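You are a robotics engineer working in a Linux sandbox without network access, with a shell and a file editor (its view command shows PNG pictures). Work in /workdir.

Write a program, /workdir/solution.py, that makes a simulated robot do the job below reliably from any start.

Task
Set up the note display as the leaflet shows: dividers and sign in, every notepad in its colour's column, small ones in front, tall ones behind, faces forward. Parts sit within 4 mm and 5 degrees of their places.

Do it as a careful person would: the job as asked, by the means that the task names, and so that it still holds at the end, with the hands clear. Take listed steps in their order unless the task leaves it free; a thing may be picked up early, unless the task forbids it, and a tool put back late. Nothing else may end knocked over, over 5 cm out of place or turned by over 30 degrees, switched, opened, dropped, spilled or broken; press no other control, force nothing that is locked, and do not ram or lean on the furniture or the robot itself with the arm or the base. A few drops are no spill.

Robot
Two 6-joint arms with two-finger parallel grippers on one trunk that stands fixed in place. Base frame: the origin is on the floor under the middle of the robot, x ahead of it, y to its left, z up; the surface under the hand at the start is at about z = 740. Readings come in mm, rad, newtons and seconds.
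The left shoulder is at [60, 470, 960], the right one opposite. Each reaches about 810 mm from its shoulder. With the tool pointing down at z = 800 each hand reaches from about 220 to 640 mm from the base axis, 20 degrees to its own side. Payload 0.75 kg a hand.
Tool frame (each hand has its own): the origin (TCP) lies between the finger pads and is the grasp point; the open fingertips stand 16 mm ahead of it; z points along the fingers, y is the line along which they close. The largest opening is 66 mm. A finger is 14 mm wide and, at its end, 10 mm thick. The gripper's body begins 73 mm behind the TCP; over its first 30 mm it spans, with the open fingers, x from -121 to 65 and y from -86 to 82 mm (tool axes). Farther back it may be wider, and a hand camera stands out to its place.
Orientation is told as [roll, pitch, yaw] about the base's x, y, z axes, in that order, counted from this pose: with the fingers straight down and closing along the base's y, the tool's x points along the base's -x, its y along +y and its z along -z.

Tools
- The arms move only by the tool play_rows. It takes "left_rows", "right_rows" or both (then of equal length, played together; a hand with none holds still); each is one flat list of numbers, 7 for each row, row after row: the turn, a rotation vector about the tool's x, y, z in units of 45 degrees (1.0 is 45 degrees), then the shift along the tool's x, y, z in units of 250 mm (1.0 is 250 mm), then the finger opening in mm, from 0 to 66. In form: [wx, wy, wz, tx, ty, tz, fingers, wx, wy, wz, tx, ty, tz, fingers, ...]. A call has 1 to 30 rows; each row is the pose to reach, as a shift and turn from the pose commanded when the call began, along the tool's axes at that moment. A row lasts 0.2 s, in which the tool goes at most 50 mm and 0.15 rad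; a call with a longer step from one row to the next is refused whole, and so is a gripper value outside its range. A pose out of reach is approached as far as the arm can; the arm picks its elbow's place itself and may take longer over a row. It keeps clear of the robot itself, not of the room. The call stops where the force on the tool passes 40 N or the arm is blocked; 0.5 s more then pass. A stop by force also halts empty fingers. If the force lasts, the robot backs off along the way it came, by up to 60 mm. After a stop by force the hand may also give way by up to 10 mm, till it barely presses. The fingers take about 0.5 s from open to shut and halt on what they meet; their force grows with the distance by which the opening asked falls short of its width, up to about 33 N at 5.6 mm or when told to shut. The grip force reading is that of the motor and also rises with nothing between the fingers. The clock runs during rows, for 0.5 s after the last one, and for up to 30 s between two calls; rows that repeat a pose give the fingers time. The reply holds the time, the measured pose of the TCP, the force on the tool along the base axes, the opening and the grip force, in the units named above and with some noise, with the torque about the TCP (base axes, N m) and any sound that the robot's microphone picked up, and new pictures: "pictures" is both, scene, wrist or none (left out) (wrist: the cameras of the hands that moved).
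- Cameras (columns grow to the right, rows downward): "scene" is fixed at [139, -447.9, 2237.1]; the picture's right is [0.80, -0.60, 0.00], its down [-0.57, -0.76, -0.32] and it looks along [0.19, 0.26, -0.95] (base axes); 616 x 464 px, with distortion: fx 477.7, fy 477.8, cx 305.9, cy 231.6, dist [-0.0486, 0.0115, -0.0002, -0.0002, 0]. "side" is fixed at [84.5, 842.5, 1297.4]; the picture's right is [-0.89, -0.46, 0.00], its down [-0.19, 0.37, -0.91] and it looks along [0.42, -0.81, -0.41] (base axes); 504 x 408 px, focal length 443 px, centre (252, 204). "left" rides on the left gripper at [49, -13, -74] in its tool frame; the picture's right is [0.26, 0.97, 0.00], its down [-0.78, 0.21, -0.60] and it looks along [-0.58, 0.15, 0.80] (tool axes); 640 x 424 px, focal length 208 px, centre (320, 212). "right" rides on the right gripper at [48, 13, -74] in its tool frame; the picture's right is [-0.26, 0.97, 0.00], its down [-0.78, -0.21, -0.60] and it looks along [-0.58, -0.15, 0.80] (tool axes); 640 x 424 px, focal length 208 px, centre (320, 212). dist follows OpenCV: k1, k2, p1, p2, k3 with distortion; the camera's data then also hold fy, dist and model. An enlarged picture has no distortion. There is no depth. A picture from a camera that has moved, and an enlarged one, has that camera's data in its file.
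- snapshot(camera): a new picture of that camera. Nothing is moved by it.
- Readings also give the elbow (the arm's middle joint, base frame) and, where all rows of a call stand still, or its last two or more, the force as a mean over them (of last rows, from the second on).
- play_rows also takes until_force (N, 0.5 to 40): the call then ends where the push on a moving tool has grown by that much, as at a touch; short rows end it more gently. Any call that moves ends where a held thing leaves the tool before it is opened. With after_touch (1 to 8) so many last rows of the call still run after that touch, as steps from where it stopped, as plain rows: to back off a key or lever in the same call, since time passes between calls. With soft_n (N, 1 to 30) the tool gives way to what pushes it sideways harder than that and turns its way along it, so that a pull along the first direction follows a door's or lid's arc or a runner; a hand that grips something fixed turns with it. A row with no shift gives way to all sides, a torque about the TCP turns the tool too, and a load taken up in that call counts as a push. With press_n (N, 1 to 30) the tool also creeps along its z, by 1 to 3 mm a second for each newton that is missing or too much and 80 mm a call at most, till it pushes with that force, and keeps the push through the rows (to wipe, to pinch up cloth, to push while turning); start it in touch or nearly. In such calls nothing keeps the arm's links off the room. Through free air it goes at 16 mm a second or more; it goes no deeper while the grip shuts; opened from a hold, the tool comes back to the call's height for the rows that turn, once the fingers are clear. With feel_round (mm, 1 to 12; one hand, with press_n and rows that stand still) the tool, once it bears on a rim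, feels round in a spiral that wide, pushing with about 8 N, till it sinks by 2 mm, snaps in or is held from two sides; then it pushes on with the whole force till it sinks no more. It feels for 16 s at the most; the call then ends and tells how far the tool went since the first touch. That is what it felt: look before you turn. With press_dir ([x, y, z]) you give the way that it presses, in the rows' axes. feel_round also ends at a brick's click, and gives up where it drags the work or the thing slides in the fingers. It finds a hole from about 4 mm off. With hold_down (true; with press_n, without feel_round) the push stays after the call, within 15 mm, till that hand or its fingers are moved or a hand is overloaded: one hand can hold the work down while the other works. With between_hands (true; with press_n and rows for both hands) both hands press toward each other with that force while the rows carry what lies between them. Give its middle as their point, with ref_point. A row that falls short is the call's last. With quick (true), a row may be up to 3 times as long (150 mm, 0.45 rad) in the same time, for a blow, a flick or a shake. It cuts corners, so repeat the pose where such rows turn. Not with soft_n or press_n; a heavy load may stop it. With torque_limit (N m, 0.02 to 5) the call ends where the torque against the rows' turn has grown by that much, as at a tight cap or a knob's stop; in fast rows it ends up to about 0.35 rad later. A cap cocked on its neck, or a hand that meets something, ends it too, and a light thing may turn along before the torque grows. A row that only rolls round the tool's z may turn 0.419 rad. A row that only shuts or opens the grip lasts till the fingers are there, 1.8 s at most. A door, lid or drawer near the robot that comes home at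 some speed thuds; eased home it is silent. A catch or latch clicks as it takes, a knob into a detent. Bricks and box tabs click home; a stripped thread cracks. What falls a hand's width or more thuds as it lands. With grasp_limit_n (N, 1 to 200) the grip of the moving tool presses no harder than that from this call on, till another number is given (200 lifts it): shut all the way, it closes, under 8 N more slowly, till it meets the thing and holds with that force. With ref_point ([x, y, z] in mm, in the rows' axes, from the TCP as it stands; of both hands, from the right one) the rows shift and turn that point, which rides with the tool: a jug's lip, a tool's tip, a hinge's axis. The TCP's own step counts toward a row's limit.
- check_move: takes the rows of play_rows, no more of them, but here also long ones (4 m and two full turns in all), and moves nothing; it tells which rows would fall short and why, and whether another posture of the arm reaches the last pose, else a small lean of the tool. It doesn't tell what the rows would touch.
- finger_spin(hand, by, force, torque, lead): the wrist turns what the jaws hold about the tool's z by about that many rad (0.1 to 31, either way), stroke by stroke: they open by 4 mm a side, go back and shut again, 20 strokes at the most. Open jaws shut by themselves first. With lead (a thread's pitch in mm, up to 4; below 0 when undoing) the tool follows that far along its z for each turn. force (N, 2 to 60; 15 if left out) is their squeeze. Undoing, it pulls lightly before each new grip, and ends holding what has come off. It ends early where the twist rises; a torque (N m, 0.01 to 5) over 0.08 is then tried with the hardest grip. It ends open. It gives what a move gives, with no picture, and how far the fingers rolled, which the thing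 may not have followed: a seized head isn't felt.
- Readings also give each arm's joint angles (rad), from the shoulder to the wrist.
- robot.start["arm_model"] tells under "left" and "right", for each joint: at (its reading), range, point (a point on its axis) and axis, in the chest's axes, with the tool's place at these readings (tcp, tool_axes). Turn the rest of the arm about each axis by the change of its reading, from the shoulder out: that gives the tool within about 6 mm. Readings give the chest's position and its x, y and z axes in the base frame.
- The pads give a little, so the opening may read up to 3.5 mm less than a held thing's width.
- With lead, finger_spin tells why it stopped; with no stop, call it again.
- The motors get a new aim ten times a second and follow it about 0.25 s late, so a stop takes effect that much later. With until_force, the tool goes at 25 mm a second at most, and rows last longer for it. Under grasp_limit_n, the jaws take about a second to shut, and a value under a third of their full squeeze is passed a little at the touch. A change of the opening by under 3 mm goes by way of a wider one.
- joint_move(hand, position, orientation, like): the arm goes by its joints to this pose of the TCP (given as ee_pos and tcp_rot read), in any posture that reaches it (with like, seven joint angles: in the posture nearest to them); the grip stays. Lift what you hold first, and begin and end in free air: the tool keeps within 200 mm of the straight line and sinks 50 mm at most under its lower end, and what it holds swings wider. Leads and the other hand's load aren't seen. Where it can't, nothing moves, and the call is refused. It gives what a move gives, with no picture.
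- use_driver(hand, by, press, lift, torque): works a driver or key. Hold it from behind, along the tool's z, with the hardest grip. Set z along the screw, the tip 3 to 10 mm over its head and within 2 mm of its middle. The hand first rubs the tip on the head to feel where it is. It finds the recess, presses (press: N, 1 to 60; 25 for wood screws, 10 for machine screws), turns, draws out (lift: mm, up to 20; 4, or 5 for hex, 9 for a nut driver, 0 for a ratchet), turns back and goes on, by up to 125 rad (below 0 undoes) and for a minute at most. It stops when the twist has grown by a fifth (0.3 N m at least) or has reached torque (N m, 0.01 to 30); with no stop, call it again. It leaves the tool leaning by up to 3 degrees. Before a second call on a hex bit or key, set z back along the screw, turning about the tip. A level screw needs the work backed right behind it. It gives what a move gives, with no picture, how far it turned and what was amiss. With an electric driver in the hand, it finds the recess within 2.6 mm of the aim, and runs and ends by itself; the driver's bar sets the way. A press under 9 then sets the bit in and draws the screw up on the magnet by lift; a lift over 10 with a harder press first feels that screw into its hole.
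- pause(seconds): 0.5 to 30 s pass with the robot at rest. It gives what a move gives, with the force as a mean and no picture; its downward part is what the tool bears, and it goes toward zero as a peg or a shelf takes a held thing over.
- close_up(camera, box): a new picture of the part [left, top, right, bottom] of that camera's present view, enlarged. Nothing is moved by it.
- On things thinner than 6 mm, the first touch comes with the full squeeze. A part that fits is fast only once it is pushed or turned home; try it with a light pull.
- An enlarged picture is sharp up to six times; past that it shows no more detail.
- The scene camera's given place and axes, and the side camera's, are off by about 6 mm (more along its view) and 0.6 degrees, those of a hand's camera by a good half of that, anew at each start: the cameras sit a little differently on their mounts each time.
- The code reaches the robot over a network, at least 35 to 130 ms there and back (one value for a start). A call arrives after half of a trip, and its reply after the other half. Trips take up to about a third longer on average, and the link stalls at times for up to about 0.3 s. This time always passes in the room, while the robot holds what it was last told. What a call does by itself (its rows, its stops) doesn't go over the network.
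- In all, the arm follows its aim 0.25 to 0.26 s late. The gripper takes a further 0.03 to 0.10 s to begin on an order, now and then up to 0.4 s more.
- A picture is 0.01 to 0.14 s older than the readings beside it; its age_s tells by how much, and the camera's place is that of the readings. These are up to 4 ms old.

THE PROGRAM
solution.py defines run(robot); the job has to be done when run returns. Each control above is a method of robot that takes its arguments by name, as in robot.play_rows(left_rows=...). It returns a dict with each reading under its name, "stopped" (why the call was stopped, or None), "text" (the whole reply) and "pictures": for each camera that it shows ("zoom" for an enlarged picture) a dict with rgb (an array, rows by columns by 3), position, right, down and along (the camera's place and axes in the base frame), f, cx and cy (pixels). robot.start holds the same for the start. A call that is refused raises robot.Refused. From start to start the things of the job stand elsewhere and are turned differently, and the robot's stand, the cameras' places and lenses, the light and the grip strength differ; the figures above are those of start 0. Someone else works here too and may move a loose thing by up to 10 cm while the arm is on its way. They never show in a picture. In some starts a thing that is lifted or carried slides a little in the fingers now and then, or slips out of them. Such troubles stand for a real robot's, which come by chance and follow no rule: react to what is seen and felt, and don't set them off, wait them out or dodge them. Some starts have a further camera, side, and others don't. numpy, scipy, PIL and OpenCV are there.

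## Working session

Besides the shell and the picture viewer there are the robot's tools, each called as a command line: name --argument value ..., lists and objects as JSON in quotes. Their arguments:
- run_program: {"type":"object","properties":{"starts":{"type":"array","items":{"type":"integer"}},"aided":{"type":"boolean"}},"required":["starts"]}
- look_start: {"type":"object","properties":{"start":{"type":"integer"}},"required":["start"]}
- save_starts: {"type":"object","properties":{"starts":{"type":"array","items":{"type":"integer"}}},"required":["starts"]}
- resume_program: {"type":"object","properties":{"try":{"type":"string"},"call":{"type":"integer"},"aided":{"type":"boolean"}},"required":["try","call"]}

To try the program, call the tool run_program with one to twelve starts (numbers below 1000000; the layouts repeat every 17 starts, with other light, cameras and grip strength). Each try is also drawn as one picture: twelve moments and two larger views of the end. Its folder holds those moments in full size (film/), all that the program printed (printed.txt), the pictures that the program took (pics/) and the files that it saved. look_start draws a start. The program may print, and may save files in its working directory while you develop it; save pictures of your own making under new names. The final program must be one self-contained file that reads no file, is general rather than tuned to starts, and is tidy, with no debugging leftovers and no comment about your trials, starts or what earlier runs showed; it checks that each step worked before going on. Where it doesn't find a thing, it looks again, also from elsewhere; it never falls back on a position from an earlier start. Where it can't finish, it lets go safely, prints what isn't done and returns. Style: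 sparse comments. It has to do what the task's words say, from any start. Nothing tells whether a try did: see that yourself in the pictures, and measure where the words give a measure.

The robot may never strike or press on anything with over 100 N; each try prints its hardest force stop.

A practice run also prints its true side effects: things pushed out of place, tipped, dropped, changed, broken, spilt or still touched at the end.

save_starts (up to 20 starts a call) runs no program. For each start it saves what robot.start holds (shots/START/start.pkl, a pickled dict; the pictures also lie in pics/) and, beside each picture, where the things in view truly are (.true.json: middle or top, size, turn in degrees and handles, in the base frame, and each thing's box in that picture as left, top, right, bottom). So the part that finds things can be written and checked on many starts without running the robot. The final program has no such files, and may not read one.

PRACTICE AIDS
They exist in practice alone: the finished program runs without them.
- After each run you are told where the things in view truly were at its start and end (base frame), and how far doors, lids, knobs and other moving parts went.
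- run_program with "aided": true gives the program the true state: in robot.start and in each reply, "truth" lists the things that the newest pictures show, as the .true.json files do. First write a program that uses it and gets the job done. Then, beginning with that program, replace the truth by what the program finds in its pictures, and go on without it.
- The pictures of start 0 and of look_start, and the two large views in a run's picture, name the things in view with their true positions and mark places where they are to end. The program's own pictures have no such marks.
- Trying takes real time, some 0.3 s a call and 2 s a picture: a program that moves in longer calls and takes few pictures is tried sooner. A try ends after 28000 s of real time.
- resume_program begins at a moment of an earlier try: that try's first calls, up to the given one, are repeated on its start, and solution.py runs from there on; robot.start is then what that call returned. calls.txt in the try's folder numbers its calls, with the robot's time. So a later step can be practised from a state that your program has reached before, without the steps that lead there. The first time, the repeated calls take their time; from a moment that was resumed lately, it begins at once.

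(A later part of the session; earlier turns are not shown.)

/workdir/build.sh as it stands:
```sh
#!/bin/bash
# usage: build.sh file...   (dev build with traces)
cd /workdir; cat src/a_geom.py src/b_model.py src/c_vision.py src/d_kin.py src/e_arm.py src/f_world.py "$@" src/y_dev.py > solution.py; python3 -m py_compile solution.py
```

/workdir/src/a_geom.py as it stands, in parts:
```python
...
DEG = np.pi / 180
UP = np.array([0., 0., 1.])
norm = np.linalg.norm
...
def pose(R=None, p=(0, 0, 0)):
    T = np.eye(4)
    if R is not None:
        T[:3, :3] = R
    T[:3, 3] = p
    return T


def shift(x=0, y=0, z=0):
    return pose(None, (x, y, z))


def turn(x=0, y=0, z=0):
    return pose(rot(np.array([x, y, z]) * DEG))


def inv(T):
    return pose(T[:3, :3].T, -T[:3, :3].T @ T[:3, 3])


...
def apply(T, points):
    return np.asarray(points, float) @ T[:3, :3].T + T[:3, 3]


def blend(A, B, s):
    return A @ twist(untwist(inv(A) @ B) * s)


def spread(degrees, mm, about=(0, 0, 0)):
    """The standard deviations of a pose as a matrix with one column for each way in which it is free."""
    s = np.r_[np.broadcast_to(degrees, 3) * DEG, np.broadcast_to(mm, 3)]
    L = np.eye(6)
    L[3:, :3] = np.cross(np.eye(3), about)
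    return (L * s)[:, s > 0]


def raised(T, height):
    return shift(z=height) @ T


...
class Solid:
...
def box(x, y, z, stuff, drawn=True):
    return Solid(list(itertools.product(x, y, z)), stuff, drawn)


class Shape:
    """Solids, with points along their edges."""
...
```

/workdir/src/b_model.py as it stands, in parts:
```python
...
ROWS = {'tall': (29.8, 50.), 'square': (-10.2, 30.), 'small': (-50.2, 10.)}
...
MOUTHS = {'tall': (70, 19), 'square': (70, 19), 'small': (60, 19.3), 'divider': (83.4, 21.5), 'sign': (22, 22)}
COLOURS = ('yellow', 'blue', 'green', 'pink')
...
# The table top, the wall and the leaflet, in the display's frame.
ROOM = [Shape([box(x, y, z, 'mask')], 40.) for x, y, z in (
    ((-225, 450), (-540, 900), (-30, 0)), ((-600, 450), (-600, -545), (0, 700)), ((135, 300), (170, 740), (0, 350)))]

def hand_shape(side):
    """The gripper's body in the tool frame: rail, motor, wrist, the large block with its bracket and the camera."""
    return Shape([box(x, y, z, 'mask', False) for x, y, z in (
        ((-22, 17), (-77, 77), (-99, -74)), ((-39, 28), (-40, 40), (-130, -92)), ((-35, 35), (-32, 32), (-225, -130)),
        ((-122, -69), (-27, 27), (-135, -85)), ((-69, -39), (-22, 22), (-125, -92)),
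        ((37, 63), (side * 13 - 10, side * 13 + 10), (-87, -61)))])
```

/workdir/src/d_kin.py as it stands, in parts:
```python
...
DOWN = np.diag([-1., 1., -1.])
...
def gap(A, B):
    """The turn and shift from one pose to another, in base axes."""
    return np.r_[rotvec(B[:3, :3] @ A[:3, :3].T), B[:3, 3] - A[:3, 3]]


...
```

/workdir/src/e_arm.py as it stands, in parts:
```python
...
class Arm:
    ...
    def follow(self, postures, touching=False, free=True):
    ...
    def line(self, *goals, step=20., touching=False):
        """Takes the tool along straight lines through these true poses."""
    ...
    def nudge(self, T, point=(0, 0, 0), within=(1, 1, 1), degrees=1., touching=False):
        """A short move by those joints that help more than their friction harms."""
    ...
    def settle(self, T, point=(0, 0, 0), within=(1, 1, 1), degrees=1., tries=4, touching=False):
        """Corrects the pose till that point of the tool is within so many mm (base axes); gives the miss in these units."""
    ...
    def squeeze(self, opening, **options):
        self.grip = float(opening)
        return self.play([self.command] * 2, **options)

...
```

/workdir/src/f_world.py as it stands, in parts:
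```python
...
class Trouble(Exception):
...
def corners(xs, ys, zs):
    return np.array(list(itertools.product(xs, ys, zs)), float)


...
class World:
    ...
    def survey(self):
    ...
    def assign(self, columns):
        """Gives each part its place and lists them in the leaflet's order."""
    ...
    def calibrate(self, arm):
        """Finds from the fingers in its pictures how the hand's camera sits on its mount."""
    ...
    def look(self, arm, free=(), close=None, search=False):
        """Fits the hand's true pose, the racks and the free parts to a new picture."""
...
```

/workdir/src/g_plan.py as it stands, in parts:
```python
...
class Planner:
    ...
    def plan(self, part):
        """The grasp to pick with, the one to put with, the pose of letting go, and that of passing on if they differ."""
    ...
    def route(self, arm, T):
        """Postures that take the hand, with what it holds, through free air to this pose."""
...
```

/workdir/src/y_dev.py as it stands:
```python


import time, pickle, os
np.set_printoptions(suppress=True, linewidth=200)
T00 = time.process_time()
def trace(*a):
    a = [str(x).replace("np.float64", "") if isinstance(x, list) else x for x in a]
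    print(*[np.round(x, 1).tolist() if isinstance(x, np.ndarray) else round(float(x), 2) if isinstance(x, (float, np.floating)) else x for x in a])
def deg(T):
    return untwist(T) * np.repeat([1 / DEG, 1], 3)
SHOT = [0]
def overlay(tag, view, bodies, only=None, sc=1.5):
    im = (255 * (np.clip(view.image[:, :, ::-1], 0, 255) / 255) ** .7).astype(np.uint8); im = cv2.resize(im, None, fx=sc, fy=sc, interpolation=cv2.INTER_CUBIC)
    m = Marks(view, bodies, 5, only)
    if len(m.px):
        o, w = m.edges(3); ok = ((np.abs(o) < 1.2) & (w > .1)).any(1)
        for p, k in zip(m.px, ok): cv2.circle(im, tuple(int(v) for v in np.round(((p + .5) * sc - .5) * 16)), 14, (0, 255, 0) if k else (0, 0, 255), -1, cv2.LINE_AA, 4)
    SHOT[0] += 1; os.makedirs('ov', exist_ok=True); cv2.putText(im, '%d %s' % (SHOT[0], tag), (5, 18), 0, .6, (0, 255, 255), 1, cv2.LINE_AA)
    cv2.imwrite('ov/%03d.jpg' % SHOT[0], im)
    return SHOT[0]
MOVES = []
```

View /workdir/v/a.png

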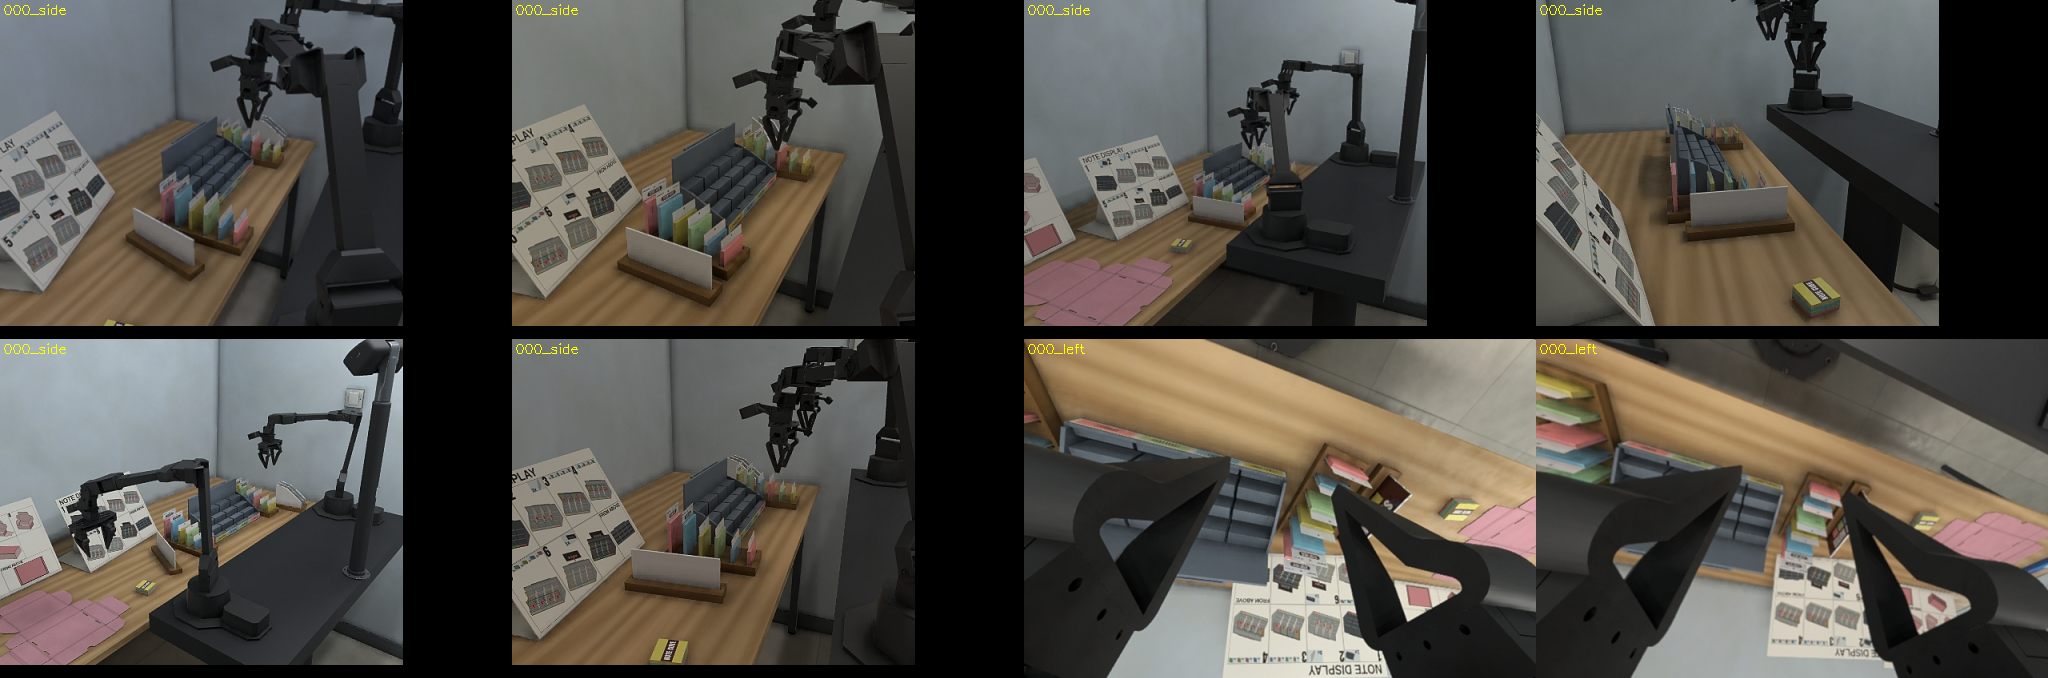

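```bash
cd /workdir; python3 - <<'E'
p='/workdir/src/b_model.py'; s=open(p).read()
a=s.index("ROOM = ["); b=s.index("\n\n\ndef hand_shape")
s=s[:a]+'''ROOM = [Shape([solid], 40.) for solid in (
    box((-225, 450), (-540, 900), (-30, 0), 'mask'), box((-600, 450), (-600, -545), (0, 700), 'mask'),
    Solid([(x, y, z) for x, z in ((130, 0), (280, 330), (320, 0)) for y in (170, 740)], 'mask'))]'''+s[b:]
open(p,'w').write(s)
E
cat > src/h_job.py <<'E'


# ---------------------------------------------------------------- the job

def around(part, low, high, margin=14):
    ys = part.shape.lo[1] - 6, part.shape.hi[1] + 6
    return lambda: apply(part.world(), corners((-margin, margin), ys, (low, high)))


class Job:
    def __init__(self, robot):
        self.world = World(robot)
        self.planner = Planner(self.world)

    def travel(self, arm, T):
        if not arm.follow(self.planner.route(arm, T)):
            raise Trouble('the arm was stopped on its way')

    def rest(self, arm):
        T = shift(270, -270 * arm.side, 1060) @ turn(x=25 * arm.side) @ turn(z=90 * arm.side) @ pose(DOWN)
        if norm(gap(arm.tool.T, T)[3:]) > 30:
            self.travel(arm, T)

    def make_way(self, arm, T):
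        """Sends the other hand away if it is near this pose."""
        for other in self.world.arms:
            if other is not arm and other.held is None and norm(gap(other.tool.T, T)[3:]) < 380:
                self.rest(other)

    def look_at_held(self, arm, doubt=1., low=-20, high=None):
        part = arm.held
        grip = inv(part.T)[:3, 3]
        before = part.T
        close = around(part, low, part.shape.hi[2] if high is None else high)
        fit = self.world.look(arm, [(part, spread(np.multiply((1.5, 1, 1), doubt), np.multiply((.7, 1.3, 1.3), doubt), grip))], close)
        if fit.share.get(part, 0) < .45:
            part.T = before
            fit = self.world.look(arm, [(part, spread((10, 1.5, 1.5), (1, 6, 6), grip))], close, search=True)
            if fit.share.get(part, 0) < .4:
                raise Trouble(f'the {part} is not in the hand')

    def close_in(self, arm, part, grasp, back, doubt):
        """Brings the open fingers from a little way off to their place on the part, and shuts them."""
        def goal(distance=0):
            return shift(*back * distance) @ part.world() @ grasp.T

        arm.grip = grasp.opening
        self.travel(arm, goal(55))
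        for _ in range(3):
            before = inv(arm.tool.T) @ goal()
            fit = self.world.look(arm, [(part, doubt)], around(part, 15, part.shape.hi[2]))
            if fit.share.get(part, 0) < .42:
                raise Trouble(f'the {part} is not where it was')
            arm.line(goal(36))
            if norm(before[:3, 3] - (inv(arm.tool.T) @ goal(-0))[:3, 3]) < 0 or _ > 0:
                break
        arm.settle(goal(36), (0, 0, 16), (1.5, 2, 4), 1.5, 2)
        arm.line(goal(2), step=12)
        arm.settle(goal(), (0, 0, 10), (1.2, 1.2, 1.3) if part.kind == 'divider' else (1.2, 2, 1.3), 1.2, 3)
        arm.squeeze(0)
        trace('CLOSED', part, arm.opening, deg(inv(goal()) @ arm.tool.T))  # dev
        if abs(arm.opening - grasp.thick) > 1.8:
            raise Trouble(f'the fingers did not shut on the {part} as they should')
        part.parent, part.T, arm.held = arm.tool, blend(inv(arm.tool.T) @ part.world(), inv(grasp.T), .5), part

    def pick(self, part, grasp):
        arm = grasp.arm
        self.make_way(arm, part.world() @ grasp.T)
        self.close_in(arm, part, grasp, UP, spread((.4, 1.5, .7), (1.5, 1.5, .3)))
        arm.line(raised(arm.tool.T, 14), raised(arm.tool.T, 42), step=10)
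        self.look_at_held(arm, 1.5)
        trace('INHAND', deg(grasp.T @ part.T))  # dev

    def pass_on(self, part, give, take, spot):
        giver, taker = give.arm, take.arm
        self.make_way(giver, spot @ give.T)
        self.travel(giver, spot @ inv(part.T))
        self.look_at_held(giver)
        self.close_in(taker, part, take, -(part.world() @ take.T)[:3, 2], spread(1.5, 3., take.T[:3, 3]))
        giver.held = None
        giver.squeeze(give.opening + 6)
        giver.line(giver.tool.T @ shift(z=-75), step=15)
        self.look_at_held(taker, 1.5)
        trace('INHAND', deg(take.T @ part.T))  # dev
        self.rest(giver)

    def put(self, part, grasp, E):
        arm, (first, last) = grasp.arm, MOUTHS[part.kind]
        forward = turn(z=90) if part.kind == 'divider' else np.eye(4)

        def goal(height, x=0., y=0.):
            return part.goal.world() @ forward @ shift(x, y, height - E[2, 3]) @ inv(forward) @ E @ inv(part.T)

        def off():
            return apply(inv(part.goal.world() @ forward), part.world()[:3, 3])

        def edge(y=0):
            return apply(part.T, (0, y, 0))

        def descend(height, x, within, y=0., point=0, degrees=.7):
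            arm.nudge(goal(height, x, y), edge(point), within, degrees, touching=True)
            trace('  DOWN', height, deg(inv(part.goal.world() @ forward) @ part.world() @ forward))  # dev
            return off()[2] < height + 3.5

        self.make_way(arm, goal(0))
        self.travel(arm, goal(first + 18, -5))
        self.look_at_held(arm, 1, -40, 50)
        if part.kind in ROWS:
            arm.settle(goal(first + 6, -4), edge(), (2, .8, 3), .8)
            self.look_at_held(arm, .5, -40, 50)
            arm.settle(goal(first + 6, -4), edge(), (2, .8, 3), .8)
            arm.line(goal(last + 7, -3), step=10, touching=True)
            stages = [(last, .3, (.7, 1.2, 2.5), 0)]
        elif part.kind == 'divider':
            stages = [(first, -3, (1.5, .3, 2.5), 50), (58.8, -3, (1.5, .5, 3), 10), (38.9, -3, (1.5, .5, 3), -30), (last, 0, (.6, .5, 3), -60)]
        else:
            stages = [(first, 0, (.4, .6, 2.5), 0)]
        for rim, x, within, point in stages:
            degrees = {'divider': (.7, .7, .3), 'sign': (.5, .7, .2)}.get(part.kind, .7)
            for attempt in range(6):
                if off()[2] > rim + 9:
                    arm.line(goal(rim + 5, x), step=8, touching=True)
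                arm.settle(goal(rim + 4, x), edge(point), within, degrees, 2, touching=rim < first)
                self.look_at_held(arm, .5, -25, 35)
                arm.settle(goal(rim + 4, x), edge(point), within, degrees, 4, touching=rim < first)
                if descend(rim - 7, x, within, 0, point, degrees):
                    break
                self.look_at_held(arm, 1, -25, 35)
                trace('BLOCKED', rim, deg(inv(part.goal.world() @ forward) @ part.world() @ forward))  # dev
                arm.line(goal(rim + 5, x), step=8, touching=True)
            else:
                raise Trouble(f'the {part} does not go in')
        descend(E[2, 3], 0, (1, 1, 2))
        self.look_at_held(arm, 1, 0, 70)
        trace('RELEASE', deg(inv(part.goal.world()) @ part.world()))  # dev
        arm.squeeze(grasp.opening)
        arm.held, part.parent, part.T = None, part.goal, np.eye(4)
        arm.line(raised(arm.tool.T, 45), step=12)
        fit = self.world.look(arm, [(part, spread((1, 3, 1), (1.5, 1.5, 3)))], around(part, 0, part.shape.hi[2]))
        trace('PLACED', part, fit.share.get(part, 0), deg(part.T))  # dev
        part.placed = True

    def do(self, part):
        give, take, E, spot = self.planner.plan(part)
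        self.pick(part, give)
        if spot is not None:
            self.pass_on(part, give, take, spot)
        self.put(part, take, E)

    def run(self):
        world = self.world
        world.survey()
        for arm in world.arms:
            world.calibrate(arm)
        for part in world.assign(COLOURS):
            self.do(part)
            trace('clock', world.robot.pause(seconds=.5)['clock'], 'cpu', time.process_time())  # dev
        for arm in world.arms:
            self.rest(arm)


def run(robot):
    try:
        Job(robot).run()
    except Trouble as trouble:
        print('Not done:', trouble)
    finally:  # dev
        pickle.dump(MOVES, open('moves.pkl', 'wb'))  # dev
E
python3 - <<'E'
p='/workdir/src/h_job.py'; s=open(p).read()
a=s.index("        for _ in range(3):\n            before"); b=s.index("        arm.settle(goal(36)")
s=s[:a]+'''        for _ in range(3):
            before = inv(arm.tool.T) @ goal()
            fit = self.world.look(arm, [(part, doubt)], around(part, 15, part.shape.hi[2]))
            if fit.share.get(part, 0) < .42:
                raise Trouble(f'the {part} is not where it was')
            change = gap(before, inv(arm.tool.T) @ goal())
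            arm.line(goal(36))
            if norm(change[3:]) < 3 and norm(change[:3]) < 2 * DEG:
                break
'''+s[b:]
open(p,'w').write(s)
p='/workdir/src/y_dev.py'; s=open(p).read()
s=s.replace("    print(*[","    print(file=LOGF, flush=True, *[").replace("T00 = time.process_time()","T00 = time.process_time()\nLOGF = open('trace.txt', 'w') if os.path.basename(os.getcwd()) != 'workdir' else None")
open(p,'w').write(s)
E
./build.sh src/g_plan.py src/h_job.py
```

```text
(no output)
```

run_program --starts '[0,5]'

```text
start 0: the program ran to its end; ended at 16 s after 16 calls; force stops 0; side effects: none; picture: runs/011_start0/film.png
truly, at the start (base frame, mm): small bagged notepad middle [330.0, 160.0, 784.0], turned -90.0 degrees; small bagged notepad middle [370.0, 160.0, 784.0], turned -90.0 degrees; square bagged notepad middle [410.0, 160.0, 796.0], turned -90.0 degrees; square bagged notepad middle [450.0, 160.0, 796.0], turned -90.0 degrees; tall bagged notepad middle [490.0, 160.0, 812.0], turned -90.0 degrees; tall bagged notepad middle [530.0, 160.0, 812.0], turned -90.0 degrees; small bagged notepad middle [385.0, -340.0, 784.0], turned -90.0 degrees; small bagged notepad middle [425.0, -340.0, 784.0], turned -90.0 degrees; square bagged notepad middle [465.0, -340.0, 796.0], turned -90.0 degrees; square bagged notepad middle [505.0, -340.0, 796.0], turned -90.0 degrees; tall bagged notepad middle [545.0, -340.0, 812.0], turned -90.0 degrees; tall bagged notepad middle [585.0, -340.0, 812.0], turned -90.0 degrees; display divider middle [464.0, -468.0, 805.0], turned -89.0 degrees; display divider middle [464.0, -498.0, 805.0], turned -89.0 degrees; display divider middle [465.0, -528.0, 805.0], turned -89.0 degrees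; header sign middle [480.0, 282.0, 788.0], turned -14.0 degrees
truly, at the end (base frame, mm): small bagged notepad middle [330.0, 160.0, 784.0], turned -90.0 degrees; small bagged notepad middle [370.0, 160.0, 784.0], turned -90.0 degrees; square bagged notepad middle [410.0, 160.0, 796.0], turned -90.0 degrees; square bagged notepad middle [450.0, 160.0, 796.0], turned -90.0 degrees; tall bagged notepad middle [490.0, 160.0, 812.0], turned -90.0 degrees; tall bagged notepad middle [530.0, 160.0, 812.0], turned -90.0 degrees; small bagged notepad middle [385.0, -340.0, 784.0], turned -90.0 degrees; small bagged notepad middle [425.0, -340.0, 784.0], turned -90.0 degrees; square bagged notepad middle [465.0, -340.0, 796.0], turned -90.0 degrees; square bagged notepad middle [505.0, -340.0, 796.0], turned -90.0 degrees; tall bagged notepad middle [545.0, -340.0, 812.0], turned -90.0 degrees; tall bagged notepad middle [585.0, -340.0, 812.0], turned -90.0 degrees; display divider middle [464.0, -468.0, 805.0], turned -89.0 degrees; display divider middle [464.0, -498.0, 805.0], turned -89.0 degrees; display divider middle [465.0, -528.0, 805.0], turned -89.0 degrees; header sign middle [480.0, 282.0, 788.0], turned -14.0 degrees
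Not done: no grasp found for the divider

start 5: the program ran to its end; ended at 404 s after 332 calls; force stops 0; side effects: pad blue l is still touched; picture: runs/011_start5/film.png
truly, at the start (base frame, mm): small bagged notepad middle [279.0, 129.0, 784.0], turned -89.0 degrees; small bagged notepad middle [319.0, 130.0, 784.0], turned -89.0 degrees; square bagged notepad middle [359.0, 131.0, 796.0], turned -89.0 degrees; square bagged notepad middle [399.0, 131.0, 796.0], turned -89.0 degrees; tall bagged notepad middle [439.0, 132.0, 812.0], turned -89.0 degrees; tall bagged notepad middle [479.0, 132.0, 812.0], turned -89.0 degrees; small bagged notepad middle [299.0, -403.0, 784.0], turned -87.0 degrees; small bagged notepad middle [339.0, -401.0, 784.0], turned -87.0 degrees; square bagged notepad middle [378.0, -399.0, 796.0], turned -87.0 degrees; square bagged notepad middle [418.0, -397.0, 796.0], turned -87.0 degrees; tall bagged notepad middle [458.0, -396.0, 812.0], turned -87.0 degrees; tall bagged notepad middle [498.0, -394.0, 812.0], turned -87.0 degrees; display divider middle [446.0, -534.0, 805.0], turned -99.0 degrees; display divider middle [441.0, -564.0, 805.0], turned -99.0 degrees; display divider middle [437.0, -594.0, 805.0], turned -99.0 degrees; header sign middle [378.0, 242.0, 788.0], turned 1.0 degrees
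truly, at the end (base frame, mm): small bagged notepad middle [279.0, 129.0, 784.0], turned -89.0 degrees; small bagged notepad middle [319.0, 130.0, 784.0], turned -89.0 degrees; square bagged notepad middle [359.0, 131.0, 796.0], turned -89.0 degrees; square bagged notepad middle [399.0, 131.0, 796.0], turned -89.0 degrees; tall bagged notepad middle [447.0, -86.0, 910.0], turned -93.0 degrees; tall bagged notepad middle [479.0, 132.0, 812.0], turned -89.0 degrees; small bagged notepad middle [299.0, -403.0, 784.0], turned -87.0 degrees; small bagged notepad middle [339.0, -401.0, 784.0], turned -87.0 degrees; square bagged notepad middle [378.0, -399.0, 796.0], turned -87.0 degrees; square bagged notepad middle [418.0, -397.0, 796.0], turned -87.0 degrees; tall bagged notepad middle [458.0, -396.0, 812.0], turned -87.0 degrees; tall bagged notepad middle [456.0, -9.0, 856.0], turned -89.0 degrees; display divider middle [425.0, -53.0, 809.0], turned -90.0 degrees; display divider middle [425.0, -141.0, 809.0], turned -90.0 degrees; display divider middle [425.0, -229.0, 809.0], turned -90.0 degrees; header sign middle [378.0, 242.0, 788.0], turned 1.0 degrees
Not done: the blue tall notepad does not go in
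```

```bash
cd /workdir; ls; wc -l src/*; cat build.sh
```

```text
D.pkl
G.pkl
__pycache__
build.sh
dev.py
mont.py
pics
plt.py
rec006.pkl
runs
shots
sim.py
solution.py
src
start0
v
vw.py
  155 src/a_geom.py
   69 src/b_model.py
   29 src/b_model_param.py
  326 src/c_vision.py
   71 src/d_kin.py
  234 src/e_arm.py
  168 src/f_world.py
  149 src/g_plan.py
  169 src/h_job.py
   46 src/t_test1.py
   32 src/t_test2.py
   41 src/x_base.py
   22 src/y_dev.py
 1511 total
#!/bin/bash
# usage: build.sh file...   (dev build with traces)
cd /workdir; cat src/a_geom.py src/b_model.py src/c_vision.py src/d_kin.py src/e_arm.py src/f_world.py "$@" src/y_dev.py > solution.py; python3 -m py_compile solution.py
```

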